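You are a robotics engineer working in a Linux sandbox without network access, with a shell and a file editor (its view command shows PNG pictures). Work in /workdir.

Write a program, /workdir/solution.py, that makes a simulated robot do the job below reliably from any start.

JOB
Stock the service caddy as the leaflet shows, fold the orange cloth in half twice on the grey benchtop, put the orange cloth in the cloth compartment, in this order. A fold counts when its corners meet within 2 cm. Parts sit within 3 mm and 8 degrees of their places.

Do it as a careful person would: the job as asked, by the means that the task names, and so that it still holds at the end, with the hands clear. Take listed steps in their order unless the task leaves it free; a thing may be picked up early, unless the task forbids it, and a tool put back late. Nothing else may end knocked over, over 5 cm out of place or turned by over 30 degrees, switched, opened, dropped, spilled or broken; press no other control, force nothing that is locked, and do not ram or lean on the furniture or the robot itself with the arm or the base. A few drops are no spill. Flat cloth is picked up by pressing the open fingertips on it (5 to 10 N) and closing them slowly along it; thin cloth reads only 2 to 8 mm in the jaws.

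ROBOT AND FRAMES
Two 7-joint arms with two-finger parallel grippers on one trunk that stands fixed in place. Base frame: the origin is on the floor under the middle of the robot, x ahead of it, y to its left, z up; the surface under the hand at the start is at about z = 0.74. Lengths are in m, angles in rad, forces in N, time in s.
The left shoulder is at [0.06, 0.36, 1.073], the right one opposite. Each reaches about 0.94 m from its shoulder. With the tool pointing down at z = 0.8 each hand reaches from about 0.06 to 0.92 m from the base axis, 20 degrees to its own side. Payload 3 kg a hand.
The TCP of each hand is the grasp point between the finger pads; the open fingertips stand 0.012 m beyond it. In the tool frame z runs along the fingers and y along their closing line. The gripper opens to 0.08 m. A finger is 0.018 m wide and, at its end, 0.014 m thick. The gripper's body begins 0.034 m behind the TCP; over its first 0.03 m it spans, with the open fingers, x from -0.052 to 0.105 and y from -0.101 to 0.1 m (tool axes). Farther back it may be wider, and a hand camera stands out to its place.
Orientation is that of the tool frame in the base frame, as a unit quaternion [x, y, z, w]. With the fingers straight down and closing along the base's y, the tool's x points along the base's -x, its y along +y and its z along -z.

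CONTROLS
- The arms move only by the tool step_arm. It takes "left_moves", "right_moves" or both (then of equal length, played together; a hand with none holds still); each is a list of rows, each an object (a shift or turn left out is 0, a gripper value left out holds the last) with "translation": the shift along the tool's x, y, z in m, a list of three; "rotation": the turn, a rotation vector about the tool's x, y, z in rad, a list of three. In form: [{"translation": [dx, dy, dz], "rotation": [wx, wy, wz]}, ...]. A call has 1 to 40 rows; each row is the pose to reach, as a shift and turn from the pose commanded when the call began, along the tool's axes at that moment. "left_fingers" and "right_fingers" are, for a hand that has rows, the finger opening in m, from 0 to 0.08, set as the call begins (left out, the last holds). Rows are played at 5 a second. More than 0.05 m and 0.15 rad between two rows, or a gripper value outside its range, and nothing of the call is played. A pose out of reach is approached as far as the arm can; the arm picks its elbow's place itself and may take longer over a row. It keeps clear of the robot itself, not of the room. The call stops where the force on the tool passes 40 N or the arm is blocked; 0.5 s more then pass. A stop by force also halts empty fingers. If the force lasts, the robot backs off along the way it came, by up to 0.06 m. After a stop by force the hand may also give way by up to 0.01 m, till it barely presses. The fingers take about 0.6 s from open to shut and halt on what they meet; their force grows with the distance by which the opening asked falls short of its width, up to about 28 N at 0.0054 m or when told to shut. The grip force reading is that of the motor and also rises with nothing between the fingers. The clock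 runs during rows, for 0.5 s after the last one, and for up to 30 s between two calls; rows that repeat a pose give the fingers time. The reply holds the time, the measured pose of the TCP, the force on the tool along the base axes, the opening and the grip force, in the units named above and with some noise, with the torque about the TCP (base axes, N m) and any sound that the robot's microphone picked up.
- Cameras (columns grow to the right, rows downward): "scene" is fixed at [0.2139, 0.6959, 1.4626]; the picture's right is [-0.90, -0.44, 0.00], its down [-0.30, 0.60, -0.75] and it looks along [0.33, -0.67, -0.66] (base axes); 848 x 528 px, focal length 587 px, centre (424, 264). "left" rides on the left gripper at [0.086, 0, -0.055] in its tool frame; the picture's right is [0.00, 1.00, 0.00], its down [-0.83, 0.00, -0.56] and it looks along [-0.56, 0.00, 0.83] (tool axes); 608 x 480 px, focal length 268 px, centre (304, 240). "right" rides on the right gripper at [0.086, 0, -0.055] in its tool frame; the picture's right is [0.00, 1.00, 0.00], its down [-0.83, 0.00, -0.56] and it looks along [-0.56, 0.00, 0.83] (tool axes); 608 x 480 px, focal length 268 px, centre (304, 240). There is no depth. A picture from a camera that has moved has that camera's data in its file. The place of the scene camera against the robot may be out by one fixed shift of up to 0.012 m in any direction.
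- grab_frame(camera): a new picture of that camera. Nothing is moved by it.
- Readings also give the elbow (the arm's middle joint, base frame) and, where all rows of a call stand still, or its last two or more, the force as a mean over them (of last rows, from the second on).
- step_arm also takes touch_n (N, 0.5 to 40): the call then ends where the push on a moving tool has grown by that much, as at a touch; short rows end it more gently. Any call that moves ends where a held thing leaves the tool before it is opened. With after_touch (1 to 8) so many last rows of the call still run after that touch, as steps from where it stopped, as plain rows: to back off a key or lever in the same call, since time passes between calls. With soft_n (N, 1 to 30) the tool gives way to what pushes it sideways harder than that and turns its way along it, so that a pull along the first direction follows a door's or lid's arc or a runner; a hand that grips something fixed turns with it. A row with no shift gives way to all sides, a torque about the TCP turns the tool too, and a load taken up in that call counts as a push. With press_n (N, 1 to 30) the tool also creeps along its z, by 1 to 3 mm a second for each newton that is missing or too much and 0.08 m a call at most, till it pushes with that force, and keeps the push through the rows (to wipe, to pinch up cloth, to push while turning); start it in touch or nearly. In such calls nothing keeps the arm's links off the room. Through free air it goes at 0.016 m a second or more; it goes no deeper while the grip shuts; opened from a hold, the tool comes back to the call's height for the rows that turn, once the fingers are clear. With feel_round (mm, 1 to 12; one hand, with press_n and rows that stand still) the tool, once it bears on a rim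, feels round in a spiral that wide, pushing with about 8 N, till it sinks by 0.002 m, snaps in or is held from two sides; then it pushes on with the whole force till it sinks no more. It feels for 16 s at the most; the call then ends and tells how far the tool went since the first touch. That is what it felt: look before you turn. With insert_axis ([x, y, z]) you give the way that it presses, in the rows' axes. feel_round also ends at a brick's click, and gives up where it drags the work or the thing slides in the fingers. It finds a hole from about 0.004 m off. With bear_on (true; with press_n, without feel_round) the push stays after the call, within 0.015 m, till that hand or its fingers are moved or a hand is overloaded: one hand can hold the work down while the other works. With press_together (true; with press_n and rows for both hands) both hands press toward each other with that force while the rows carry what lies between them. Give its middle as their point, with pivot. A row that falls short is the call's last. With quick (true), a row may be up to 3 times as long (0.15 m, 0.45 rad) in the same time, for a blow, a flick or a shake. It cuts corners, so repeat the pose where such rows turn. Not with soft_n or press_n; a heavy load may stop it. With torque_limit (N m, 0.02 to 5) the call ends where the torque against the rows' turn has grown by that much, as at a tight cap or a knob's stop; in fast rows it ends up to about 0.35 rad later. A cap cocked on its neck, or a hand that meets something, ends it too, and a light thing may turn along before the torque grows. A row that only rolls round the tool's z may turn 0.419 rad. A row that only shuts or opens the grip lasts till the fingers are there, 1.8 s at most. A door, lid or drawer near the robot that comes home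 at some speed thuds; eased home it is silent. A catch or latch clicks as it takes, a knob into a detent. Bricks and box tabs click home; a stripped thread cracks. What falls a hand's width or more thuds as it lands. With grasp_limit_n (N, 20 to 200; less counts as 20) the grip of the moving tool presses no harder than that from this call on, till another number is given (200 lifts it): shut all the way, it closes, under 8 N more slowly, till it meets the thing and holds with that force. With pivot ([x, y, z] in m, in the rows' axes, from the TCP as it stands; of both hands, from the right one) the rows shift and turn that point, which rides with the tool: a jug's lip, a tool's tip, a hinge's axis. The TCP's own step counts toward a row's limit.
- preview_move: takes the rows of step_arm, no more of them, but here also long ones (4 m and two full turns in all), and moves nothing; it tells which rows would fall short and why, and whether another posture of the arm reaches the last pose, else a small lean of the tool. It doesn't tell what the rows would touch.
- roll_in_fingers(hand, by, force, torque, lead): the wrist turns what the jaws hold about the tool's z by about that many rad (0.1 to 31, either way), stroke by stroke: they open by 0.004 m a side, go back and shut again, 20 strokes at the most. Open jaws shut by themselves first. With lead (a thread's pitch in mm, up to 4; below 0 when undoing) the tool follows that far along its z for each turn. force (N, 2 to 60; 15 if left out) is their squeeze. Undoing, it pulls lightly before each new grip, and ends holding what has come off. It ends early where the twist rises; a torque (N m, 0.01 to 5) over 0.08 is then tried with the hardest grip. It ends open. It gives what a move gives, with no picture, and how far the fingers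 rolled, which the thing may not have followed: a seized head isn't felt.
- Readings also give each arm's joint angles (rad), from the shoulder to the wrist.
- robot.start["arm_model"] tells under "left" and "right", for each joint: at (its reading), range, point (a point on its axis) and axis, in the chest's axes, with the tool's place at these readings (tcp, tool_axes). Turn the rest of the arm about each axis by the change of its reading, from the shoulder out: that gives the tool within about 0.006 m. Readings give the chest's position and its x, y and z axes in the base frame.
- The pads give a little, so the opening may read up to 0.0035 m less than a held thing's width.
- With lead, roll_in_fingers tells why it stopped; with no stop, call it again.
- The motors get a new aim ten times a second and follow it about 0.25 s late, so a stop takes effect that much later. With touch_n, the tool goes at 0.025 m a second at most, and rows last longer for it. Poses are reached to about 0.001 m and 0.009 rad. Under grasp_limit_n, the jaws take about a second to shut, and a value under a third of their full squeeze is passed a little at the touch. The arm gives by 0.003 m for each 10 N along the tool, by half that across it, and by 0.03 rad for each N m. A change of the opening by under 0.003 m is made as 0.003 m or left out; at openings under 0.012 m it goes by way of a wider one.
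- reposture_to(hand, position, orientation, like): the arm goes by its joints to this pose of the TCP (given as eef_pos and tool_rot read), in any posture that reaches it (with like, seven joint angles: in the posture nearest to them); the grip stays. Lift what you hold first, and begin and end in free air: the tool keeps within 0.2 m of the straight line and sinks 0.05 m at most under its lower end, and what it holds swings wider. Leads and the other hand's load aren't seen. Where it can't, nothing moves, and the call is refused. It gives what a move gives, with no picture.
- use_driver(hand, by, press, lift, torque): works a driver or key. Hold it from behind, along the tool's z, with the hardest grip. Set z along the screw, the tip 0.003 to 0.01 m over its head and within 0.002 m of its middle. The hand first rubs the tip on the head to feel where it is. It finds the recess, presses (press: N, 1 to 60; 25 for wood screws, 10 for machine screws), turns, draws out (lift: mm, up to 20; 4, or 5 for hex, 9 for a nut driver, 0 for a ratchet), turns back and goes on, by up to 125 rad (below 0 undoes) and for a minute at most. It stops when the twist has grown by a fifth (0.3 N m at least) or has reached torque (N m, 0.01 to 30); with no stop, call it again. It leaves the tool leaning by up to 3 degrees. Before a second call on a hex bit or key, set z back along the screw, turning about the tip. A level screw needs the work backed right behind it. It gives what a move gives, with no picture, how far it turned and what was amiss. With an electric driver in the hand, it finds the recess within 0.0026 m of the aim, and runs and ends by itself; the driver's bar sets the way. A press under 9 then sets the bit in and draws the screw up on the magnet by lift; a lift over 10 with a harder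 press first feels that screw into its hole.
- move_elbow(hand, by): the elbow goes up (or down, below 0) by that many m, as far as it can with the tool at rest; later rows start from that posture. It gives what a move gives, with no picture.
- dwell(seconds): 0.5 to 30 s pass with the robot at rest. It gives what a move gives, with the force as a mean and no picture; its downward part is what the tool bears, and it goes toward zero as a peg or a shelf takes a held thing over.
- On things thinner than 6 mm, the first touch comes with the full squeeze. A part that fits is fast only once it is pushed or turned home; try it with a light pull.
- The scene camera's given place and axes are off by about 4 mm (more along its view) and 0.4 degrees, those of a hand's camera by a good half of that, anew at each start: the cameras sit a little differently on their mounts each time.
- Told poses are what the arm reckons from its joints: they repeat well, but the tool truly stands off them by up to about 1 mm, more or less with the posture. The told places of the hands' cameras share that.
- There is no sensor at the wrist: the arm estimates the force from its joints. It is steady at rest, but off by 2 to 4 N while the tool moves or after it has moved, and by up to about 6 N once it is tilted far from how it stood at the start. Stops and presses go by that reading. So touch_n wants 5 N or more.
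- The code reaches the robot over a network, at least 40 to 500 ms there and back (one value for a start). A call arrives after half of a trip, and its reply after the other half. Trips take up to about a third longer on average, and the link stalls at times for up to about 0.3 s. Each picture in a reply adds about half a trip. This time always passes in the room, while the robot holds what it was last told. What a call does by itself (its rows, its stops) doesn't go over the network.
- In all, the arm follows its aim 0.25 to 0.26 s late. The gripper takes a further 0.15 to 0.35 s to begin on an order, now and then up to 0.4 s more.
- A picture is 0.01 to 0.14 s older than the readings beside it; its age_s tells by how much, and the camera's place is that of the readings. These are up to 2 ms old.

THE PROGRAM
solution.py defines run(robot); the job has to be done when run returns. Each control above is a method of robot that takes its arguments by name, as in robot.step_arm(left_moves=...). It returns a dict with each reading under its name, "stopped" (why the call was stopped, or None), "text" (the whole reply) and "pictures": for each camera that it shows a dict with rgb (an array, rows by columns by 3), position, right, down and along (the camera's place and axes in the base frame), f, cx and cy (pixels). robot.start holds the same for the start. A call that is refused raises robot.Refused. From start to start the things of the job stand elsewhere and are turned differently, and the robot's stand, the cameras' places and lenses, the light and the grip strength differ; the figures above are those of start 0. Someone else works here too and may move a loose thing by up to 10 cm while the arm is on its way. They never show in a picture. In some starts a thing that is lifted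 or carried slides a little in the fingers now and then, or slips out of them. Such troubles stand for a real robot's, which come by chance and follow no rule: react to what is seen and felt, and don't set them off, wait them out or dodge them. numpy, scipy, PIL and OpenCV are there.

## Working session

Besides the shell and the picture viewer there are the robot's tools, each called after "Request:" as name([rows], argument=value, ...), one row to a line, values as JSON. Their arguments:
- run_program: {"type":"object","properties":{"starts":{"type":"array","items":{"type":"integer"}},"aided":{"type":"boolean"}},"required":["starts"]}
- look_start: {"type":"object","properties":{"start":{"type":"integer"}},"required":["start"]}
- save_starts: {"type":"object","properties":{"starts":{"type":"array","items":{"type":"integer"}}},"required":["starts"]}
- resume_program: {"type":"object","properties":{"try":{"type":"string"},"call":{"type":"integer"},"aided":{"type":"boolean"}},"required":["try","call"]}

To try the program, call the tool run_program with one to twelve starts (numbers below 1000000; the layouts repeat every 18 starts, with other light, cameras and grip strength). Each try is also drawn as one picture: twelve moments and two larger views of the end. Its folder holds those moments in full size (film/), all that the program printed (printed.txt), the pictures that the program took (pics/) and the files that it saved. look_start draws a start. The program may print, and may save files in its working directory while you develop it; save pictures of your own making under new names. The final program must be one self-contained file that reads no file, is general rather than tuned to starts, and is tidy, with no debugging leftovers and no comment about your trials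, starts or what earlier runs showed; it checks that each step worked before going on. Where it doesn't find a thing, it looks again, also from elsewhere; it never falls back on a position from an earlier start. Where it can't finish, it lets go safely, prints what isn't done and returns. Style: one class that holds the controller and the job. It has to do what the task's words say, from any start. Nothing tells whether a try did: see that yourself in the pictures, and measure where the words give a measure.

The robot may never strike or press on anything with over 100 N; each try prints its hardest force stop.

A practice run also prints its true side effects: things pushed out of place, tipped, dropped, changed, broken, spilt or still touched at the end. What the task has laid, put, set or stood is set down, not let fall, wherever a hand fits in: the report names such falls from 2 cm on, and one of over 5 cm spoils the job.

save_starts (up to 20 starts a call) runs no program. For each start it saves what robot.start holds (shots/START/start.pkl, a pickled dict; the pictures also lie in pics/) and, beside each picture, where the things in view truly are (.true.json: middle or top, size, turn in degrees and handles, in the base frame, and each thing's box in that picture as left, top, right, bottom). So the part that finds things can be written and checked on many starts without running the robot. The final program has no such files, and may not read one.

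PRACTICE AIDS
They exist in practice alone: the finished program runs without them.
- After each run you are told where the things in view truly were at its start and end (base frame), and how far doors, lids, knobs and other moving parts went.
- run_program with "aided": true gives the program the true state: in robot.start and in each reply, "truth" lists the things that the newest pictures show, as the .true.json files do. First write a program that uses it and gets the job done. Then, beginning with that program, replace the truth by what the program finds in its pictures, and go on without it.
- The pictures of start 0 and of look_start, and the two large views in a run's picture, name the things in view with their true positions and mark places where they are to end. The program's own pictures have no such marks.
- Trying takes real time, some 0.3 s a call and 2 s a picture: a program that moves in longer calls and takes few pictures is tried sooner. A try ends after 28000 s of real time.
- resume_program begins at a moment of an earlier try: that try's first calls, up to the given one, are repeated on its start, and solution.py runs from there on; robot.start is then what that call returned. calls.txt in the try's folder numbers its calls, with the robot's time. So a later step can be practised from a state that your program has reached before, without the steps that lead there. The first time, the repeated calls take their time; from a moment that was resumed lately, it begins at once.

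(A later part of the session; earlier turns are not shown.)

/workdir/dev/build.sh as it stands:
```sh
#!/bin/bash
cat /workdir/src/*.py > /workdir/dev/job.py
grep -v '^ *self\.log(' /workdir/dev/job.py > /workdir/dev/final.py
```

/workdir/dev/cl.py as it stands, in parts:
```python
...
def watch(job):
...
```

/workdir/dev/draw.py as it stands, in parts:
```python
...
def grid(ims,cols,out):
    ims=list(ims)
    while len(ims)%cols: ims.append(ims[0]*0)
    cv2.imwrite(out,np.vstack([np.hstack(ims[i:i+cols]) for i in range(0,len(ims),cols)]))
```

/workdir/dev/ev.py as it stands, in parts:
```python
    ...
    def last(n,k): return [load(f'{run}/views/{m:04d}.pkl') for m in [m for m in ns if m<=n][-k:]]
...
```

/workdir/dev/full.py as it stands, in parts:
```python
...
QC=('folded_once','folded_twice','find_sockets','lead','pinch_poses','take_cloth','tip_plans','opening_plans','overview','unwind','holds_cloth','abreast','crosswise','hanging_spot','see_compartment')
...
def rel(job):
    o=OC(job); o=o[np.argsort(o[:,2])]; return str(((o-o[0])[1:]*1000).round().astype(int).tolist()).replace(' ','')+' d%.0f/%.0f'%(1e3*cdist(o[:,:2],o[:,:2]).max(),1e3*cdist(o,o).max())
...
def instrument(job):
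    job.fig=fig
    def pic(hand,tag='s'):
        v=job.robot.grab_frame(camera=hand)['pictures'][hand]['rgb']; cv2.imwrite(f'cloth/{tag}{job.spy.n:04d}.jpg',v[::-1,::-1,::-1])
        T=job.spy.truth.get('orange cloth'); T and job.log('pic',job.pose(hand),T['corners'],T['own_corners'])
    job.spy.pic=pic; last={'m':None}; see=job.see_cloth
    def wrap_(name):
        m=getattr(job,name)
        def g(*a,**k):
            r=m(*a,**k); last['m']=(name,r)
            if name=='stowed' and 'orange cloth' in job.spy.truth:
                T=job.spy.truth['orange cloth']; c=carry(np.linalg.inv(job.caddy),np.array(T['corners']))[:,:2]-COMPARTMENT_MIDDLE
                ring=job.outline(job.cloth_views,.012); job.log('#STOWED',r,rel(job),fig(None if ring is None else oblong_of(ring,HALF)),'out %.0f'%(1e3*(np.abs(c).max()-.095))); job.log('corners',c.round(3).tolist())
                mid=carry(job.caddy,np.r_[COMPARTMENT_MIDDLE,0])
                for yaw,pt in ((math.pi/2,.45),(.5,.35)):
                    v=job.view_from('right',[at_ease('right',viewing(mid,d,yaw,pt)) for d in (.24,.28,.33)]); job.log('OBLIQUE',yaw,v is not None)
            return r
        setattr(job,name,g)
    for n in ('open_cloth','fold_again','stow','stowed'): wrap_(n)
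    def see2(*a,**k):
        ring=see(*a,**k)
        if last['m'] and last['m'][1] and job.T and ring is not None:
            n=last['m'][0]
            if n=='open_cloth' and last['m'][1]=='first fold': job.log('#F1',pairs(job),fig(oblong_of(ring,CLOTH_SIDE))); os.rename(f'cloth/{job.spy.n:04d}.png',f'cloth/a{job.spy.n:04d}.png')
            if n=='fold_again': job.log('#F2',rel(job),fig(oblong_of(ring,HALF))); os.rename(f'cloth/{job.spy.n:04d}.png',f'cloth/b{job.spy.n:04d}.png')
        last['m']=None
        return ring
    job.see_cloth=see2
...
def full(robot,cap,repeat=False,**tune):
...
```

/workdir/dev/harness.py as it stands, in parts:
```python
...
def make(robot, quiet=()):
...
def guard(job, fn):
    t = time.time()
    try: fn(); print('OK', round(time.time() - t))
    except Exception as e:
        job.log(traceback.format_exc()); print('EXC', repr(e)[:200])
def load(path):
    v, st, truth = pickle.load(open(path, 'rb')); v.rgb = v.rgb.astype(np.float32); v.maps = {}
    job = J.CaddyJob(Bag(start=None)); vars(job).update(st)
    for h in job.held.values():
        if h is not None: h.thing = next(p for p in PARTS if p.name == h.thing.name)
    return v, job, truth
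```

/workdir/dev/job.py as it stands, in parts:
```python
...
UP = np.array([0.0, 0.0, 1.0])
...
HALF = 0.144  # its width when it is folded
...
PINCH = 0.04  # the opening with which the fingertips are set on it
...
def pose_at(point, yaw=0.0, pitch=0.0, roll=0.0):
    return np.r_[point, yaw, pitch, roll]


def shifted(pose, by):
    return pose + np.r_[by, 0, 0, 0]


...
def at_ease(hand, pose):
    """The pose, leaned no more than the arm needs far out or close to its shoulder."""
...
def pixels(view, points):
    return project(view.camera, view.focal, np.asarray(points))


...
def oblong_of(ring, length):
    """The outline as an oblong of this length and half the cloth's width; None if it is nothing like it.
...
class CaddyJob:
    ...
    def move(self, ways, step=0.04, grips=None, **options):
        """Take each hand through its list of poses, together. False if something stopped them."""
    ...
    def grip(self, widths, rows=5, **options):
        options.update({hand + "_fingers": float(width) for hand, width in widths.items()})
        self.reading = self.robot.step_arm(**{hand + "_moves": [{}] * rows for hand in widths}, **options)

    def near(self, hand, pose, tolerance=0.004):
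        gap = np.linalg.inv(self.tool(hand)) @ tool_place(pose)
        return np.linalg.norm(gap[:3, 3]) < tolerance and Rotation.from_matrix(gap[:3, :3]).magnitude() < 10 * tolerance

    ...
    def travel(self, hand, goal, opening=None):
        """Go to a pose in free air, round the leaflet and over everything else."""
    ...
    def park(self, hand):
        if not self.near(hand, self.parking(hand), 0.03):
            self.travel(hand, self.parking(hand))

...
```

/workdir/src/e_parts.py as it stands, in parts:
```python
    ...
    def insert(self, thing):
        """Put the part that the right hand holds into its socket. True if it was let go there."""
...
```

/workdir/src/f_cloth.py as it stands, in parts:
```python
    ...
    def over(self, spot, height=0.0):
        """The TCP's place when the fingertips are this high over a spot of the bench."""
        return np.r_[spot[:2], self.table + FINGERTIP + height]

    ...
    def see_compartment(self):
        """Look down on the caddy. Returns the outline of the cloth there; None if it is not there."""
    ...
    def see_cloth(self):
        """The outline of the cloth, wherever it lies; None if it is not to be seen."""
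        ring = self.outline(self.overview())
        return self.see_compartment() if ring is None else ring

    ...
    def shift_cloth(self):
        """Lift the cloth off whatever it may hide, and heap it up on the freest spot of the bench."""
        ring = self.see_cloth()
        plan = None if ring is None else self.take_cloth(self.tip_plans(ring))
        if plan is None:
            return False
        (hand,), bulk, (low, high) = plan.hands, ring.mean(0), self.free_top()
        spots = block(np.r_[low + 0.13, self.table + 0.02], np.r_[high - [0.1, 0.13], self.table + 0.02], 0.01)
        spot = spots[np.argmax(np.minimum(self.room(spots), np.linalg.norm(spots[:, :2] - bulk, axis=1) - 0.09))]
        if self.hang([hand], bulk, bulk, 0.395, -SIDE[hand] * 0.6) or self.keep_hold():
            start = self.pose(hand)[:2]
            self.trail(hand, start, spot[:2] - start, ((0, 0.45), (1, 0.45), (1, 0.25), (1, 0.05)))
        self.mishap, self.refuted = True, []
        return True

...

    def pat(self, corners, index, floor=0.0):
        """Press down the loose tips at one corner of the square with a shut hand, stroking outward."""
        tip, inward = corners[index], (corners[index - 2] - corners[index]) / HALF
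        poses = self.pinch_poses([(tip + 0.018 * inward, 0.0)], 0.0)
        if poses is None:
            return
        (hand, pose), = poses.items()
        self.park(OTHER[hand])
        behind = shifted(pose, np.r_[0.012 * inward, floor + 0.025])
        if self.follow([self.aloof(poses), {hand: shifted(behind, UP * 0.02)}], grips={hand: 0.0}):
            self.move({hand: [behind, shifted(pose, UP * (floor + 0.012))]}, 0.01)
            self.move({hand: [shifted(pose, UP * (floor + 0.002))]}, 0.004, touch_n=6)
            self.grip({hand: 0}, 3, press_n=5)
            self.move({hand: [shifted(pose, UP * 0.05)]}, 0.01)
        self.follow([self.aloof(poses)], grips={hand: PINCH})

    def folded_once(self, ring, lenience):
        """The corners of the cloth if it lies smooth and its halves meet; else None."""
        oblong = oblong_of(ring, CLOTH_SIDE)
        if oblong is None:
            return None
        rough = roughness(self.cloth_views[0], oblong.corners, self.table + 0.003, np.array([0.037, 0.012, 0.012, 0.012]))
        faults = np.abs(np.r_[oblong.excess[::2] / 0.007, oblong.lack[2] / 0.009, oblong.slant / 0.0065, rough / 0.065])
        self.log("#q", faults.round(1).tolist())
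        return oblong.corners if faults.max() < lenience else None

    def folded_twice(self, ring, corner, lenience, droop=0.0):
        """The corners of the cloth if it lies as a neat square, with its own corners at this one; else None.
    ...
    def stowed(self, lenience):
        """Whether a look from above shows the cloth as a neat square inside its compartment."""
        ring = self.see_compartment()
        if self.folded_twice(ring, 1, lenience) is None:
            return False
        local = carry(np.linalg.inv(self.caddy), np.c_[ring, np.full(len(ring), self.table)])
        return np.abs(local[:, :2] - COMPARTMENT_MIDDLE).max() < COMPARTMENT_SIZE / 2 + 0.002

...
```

```bash
cd /workdir; grep -v '  \. ' runs/062_start44/log.txt | cut -c1-210 | head -50
```

```text
   0  113.4 >> stock black
   0  113.4 >> scan
   7  127.8 scan -> None {'green': '2', 'brown': '1', 'yellow': '2', 'purple': '2', 'blue': '1', 'red': '1'} cpu 7.7
   7  127.8 search black 0 -> None  cpu 7.7
  10  142.9 seated black -> False TRUE off [-44.8 210.5 -25.7] yaw -155.0 tilt 90 
  10  142.9 check_socket black -> False  
  10  142.9 >> scan
  26  175.1 scan -> None {'black': 'L3', 'green': '1', 'brown': '1', 'yellow': '1', 'purple': '2', 'blue': '1', 'red': '1'} cpu 33.6
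  26  175.1 search black 1 -> None  cpu 33.8
  28  208.4 measure black -> True [[ 0.5758 -0.142   0.7465] yaw -64.8 tilt 90.0] axis [ 0.43 -0.91  0.  ] ERR [ 0.4  0.2 -1.5] ttilt 90 
  28  208.4 inspect black -> None [[ 0.5758 -0.142   0.7465] yaw -64.8 tilt 90.0] axis [ 0.43 -0.91  0.  ] ERR [ 0.4  0.2 -1.5] ttilt 90 
  28  208.4 >> pick black
  28  208.4 choose_grasp black -> {hand=right pose=[0.5884, -0.1688, 0.7571, 0.289, -0.0, 0.0] hold=0.0296 opening=0.0791 width=0.0593 cost=2.3153 slant=0.1500 inserts=False}  cpu 1.9
  30  213.0 measure black -> True [[ 0.576  -0.1423  0.7465] yaw -64.6 tilt 90.0] axis [ 0.43 -0.9   0.  ] ERR [ 0.7 -0.1 -1.5] ttilt 90 
  33  220.6 draw_in right -> None  
  33  220.6 pick black -> {hand=right pose=[0.5887, -0.1691, 0.7571, 0.293, -0.0, 0.0] hold=0.0296 opening=0.0791 width=0.0593 cost=2.3153 slant=0.1500 inserts=False}  cpu 2.3
  33  220.6 >> set_aside right
  33  220.6 free_spot right -> ([0.5133, 0.0221, 0.7401], 0.4202, False)  
  35  224.0 measure_held right True -> 0.3038 inhand [0.     0.0296 0.011 ] lean -0.001 ERR [ 0.6  1.5 -1.1] ttilt 90 
  35  224.0 measure_held right -> 0.3038 inhand [0.     0.0296 0.011 ] lean -0.001 ERR [ 0.6  1.5 -1.1] ttilt 90 
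  39  231.6 set_aside right -> None  
  41  233.1 measure black -> True [[0.5098 0.0191 0.7461] yaw -128.1 tilt 89.8] axis [ 0.52 -0.85  0.  ] ERR [ 1.3 -0.2 -1.9] ttilt 90 
  41  233.1 inspect black -> None [[0.5098 0.0191 0.7461] yaw -128.1 tilt 89.8] axis [ 0.52 -0.85  0.  ] ERR [ 1.3 -0.2 -1.9] ttilt 90 
  41  233.1 >> pick black
  41  233.1 choose_grasp black -> {hand=right pose=[0.5349, -0.0218, 0.7571, 2.1218, 0.44, 0.0] hold=0.0480 opening=0.0454 width=0.0294 cost=1.0856 slant=0.0000 inserts=False}  
  43  238.6 measure black -> True [[0.5077 0.0205 0.7476] yaw -127.8 tilt 89.8] axis [ 0.53 -0.85  0.  ] ERR [-0.7  1.3 -0.3] ttilt 90 
  46  246.0 draw_in right -> None  
  46  246.0 pick black -> {hand=right pose=[0.533, -0.0202, 0.7571, 2.1262, 0.44, 0.0] hold=0.0480 opening=0.0454 width=0.0294 cost=1.0856 slant=0.0000 inserts=False}  
  46  246.0 >> set_aside right
  46  246.0 free_spot right -> ([0.5133, 0.0221, 0.7401], -1.3798, True)  
  49  255.3 measure_held right -> 0.6848 inhand [-0.0404 -0.0008  0.0299] lean 0.905 ERR [-0.8  1.1 -3.5] ttilt 1 
  53  262.5 set_aside right -> None  
  53  262.5 >> pick black
  53  262.5 choose_grasp black -> {hand=right pose=[0.5137, 0.0227, 0.7874, 0.1857, -0.0, 0.0] hold=0.0480 opening=0.0313 width=0.0153 cost=0.0587 slant=0.0000 inserts=True}  
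  55  266.8 measure black -> True [[0.5188 0.0216 0.7401] yaw 100.3 tilt 0.0] ERR [-0.2 -0.4  0.7] -0.7 
  58  273.5 draw_in right -> None  
  58  273.5 pick black -> {hand=right pose=[0.5188, 0.0216, 0.7881, 0.1803, -0.0, 0.0] hold=0.0480 opening=0.0313 width=0.0153 cost=0.0587 slant=0.0000 inserts=True}  
  58  273.5 >> insert black
  58  273.5 socket_yaw black -> 1.5684  
  60  277.7 measure_held right -> 0.9454 inhand [-0.     -0.0005  0.0479] lean 0.001 ERR [0.2 0.7 0. ] ttilt 0 
  60  277.7 socket_yaw black -> 1.5740  
  64  286.7 insert black -> True  
  65  286.7 seated black -> True TRUE off [ 0.2  0.5 -0.7] yaw 90.0 tilt 0 
  65  286.7 stock black -> None  cpu 45.8
```

```bash
cd /workdir; python3 - <<'E'
def sub(f,a,b,n=1):
    s=open(f).read(); assert s.count(a)>=1,(f,a); assert n==0 or s.count(a)==n,(f,a,s.count(a)); open(f,'w').write(s.replace(a,b))
F='src/f_cloth.py'
s=open(F).read(); a=s.index('    def pat('); b=s.index('    def folded_once(')
s=s[:a]+'''    def pat(self, tip, inward):
        """Press down the loose corner of the square with the shut right hand."""
        above, behind, on, sunk = [at_ease("right", pose_at(self.over(tip + inset * inward, height), 0.6))
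                                   for inset, height in ((0.03, 0.07), (0.028, 0.028), (0.018, 0.016), (0.018, 0.002))]
        self.park("left")
        if self.travel("right", above, 0.0):
            self.move({"right": [behind, on]}, 0.01)
            self.move({"right": [sunk]}, 0.004, touch_n=6)
            self.grip({"right": 0}, 3, press_n=5)
            self.move({"right": [shifted(on, UP * 0.05)]}, 0.01)
        self.grip({"right": PINCH}, 3)

    def smoothed(self, see, corner):
        """The outline that see() gives once the square's loose corner has been patted down."""
        ring = see()
        square = None if ring is None else oblong_of(ring, HALF)
        if square is None:
            return ring
        self.pat(square.corners[corner], (square.corners[corner - 2] - square.corners[corner]) / HALF)
        return see()

'''+s[b:]
open(F,'w').write(s)
sub(F,'''        ring = self.see_compartment()
        if self.folded_twice(ring, 1''','''        ring = self.smoothed(self.see_compartment, 1)
        if self.folded_twice(ring, 1''')
sub(F,'''            ring = self.see_cloth()
            if ring is None:
                raise''','''            ring = self.smoothed(self.see_cloth, 2) if done[-1] == "second fold" else self.see_cloth()
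            if ring is None:
                raise''')
E
sh dev/build.sh; grep -h 'STOWED\|OBLIQUE' runs/061_*/log.txt | cut -c1-150; cat > /tmp/q.py <<'E'
import sys; sys.path.insert(0,'/workdir/dev')
from full import *
ims=[]
for run in sorted(glob.glob('/workdir/runs/061_*')):
    for l in open(run+'/log.txt'):
        w=l.split()
        if w[2:3]==['OBLIQUE'] and w[4]=='True':
            v,job,T=load(f'{run}/views/{int(w[0]):04d}.pkl'); o=np.array(T['orange cloth']['own_corners'])
            u,x=pixels(v,o.mean(0)).astype(int); im=np.clip(np.nan_to_num(v.rgb)*170,0,255).astype(np.uint8)[:,:,::-1]
            im=cv2.resize(np.pad(im,((100,100),(100,100),(0,0)))[x+55:x+145,u+40:u+160],None,fx=4,fy=4,interpolation=cv2.INTER_CUBIC)
            for q in o: cv2.circle(im,tuple(((pixels(v,q)-[u-60,x-45]+.5)*4).round().astype(int).tolist()),2,(255,0,0),-1)
            d=v.camera[:3,3]-o.mean(0); print(run[-2:],d.round(2),np.degrees(math.atan2(d[2],math.hypot(*d[:2]))).round())
            ims.append(im[::-1,::-1])
grid(ims,2,'/tmp/a.png')
E
python3 /tmp/q.py
```

```text
 282  701.4 #STOWED True [[-8,-5,7],[0,-1,9],[3,2,10]] d13/13 e7,4,-1,2 l3,8,2,3 c2,2,1,1 out -13
 284  706.5 OBLIQUE 1.5707963267948966 True
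 286  710.1 OBLIQUE 0.5 True
 339  746.6 #STOWED False [[13,2,1],[10,6,2],[16,14,4]] d21/22 e8,14,-1,2 l3,11,3,1 c1,2,0,0 out -16
 341  751.5 OBLIQUE 1.5707963267948966 True
 343  754.9 OBLIQUE 0.5 True
 382  874.1 #STOWED True [[-4,-1,0],[1,-5,7],[5,-3,18]] d9/20 e4,2,-3,0 l3,3,2,1 c1,1,1,1 out -8
 384  878.4 OBLIQUE 1.5707963267948966 True
 386  881.5 OBLIQUE 0.5 True
47 [ 0.07 -0.26  0.15] 30.0
47 [-0.06 -0.16  0.19] 48.0
50 [ 0.07 -0.25  0.15] 29.0
50 [-0.06 -0.16  0.19] 48.0
51 [ 0.07 -0.26  0.15] 29.0
51 [-0.05 -0.17  0.21] 50.0
```

View /tmp/a.png

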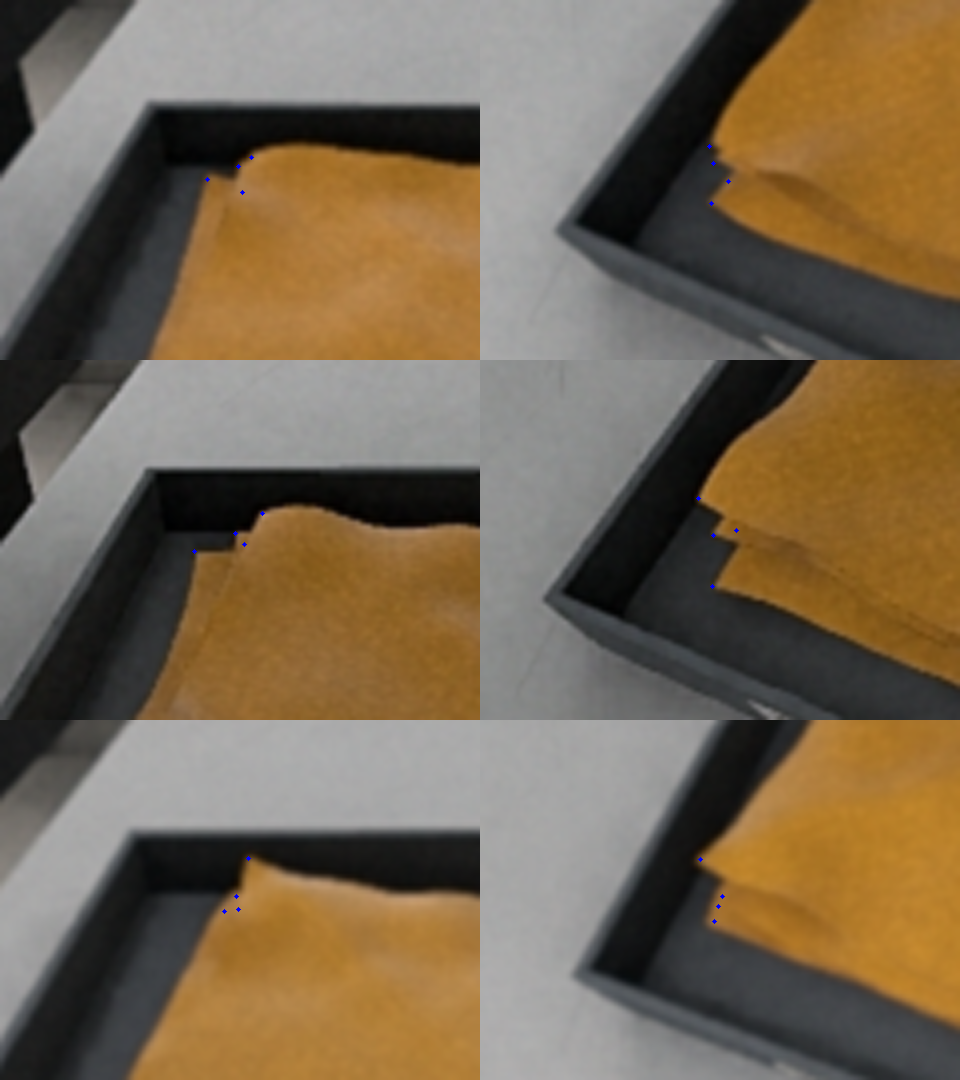

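```bash
cd /workdir; python3 - <<'E'
def sub(f,a,b,n=1):
    s=open(f).read(); assert s.count(a)>=1,(f,a); assert n==0 or s.count(a)==n,(f,a,s.count(a)); open(f,'w').write(s.replace(a,b))
G='dev/full.py'
sub(G,"            r=m(*a,**k); last['m']=(name,r)\n","            if name=='pat' and 'orange cloth' in job.spy.truth: job.log('#pre',rel(job).split()[-1])\n            r=m(*a,**k); last['m']=(name,r or name=='pat')\n")
sub(G,"('open_cloth','fold_again','stow','stowed')","('open_cloth','fold_again','stow','stowed','pat')")
sub(G,"            if n=='fold_again': job.log('#F2'","            if n=='pat' or n=='fold_again' and oblong_of(ring,HALF) is None: job.log('#F2'")
s=open(G).read()
s+='''def whole(robot,cap):
    job=make(robot,quiet=QC+('smoothed',)); watch(job); instrument(job); job.spy.cap=cap
    pack=job.pack_cloth
    def g(): job.log('STOCKED'); pack()
    job.pack_cloth=g
    guard(job,job.run)
'''
open(G,'w').write(s)
E
sh dev/build.sh; python3 -m pyflakes dev/job.py 2>&1 | head; cat > solution.py <<'E'
import sys; sys.path.insert(0,'/workdir/dev')
from full import *
def run(robot): whole(robot,2600)
E
cp -r src /tmp/src_bak_063
```

```text
python3.13: No module named pyflakes
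```

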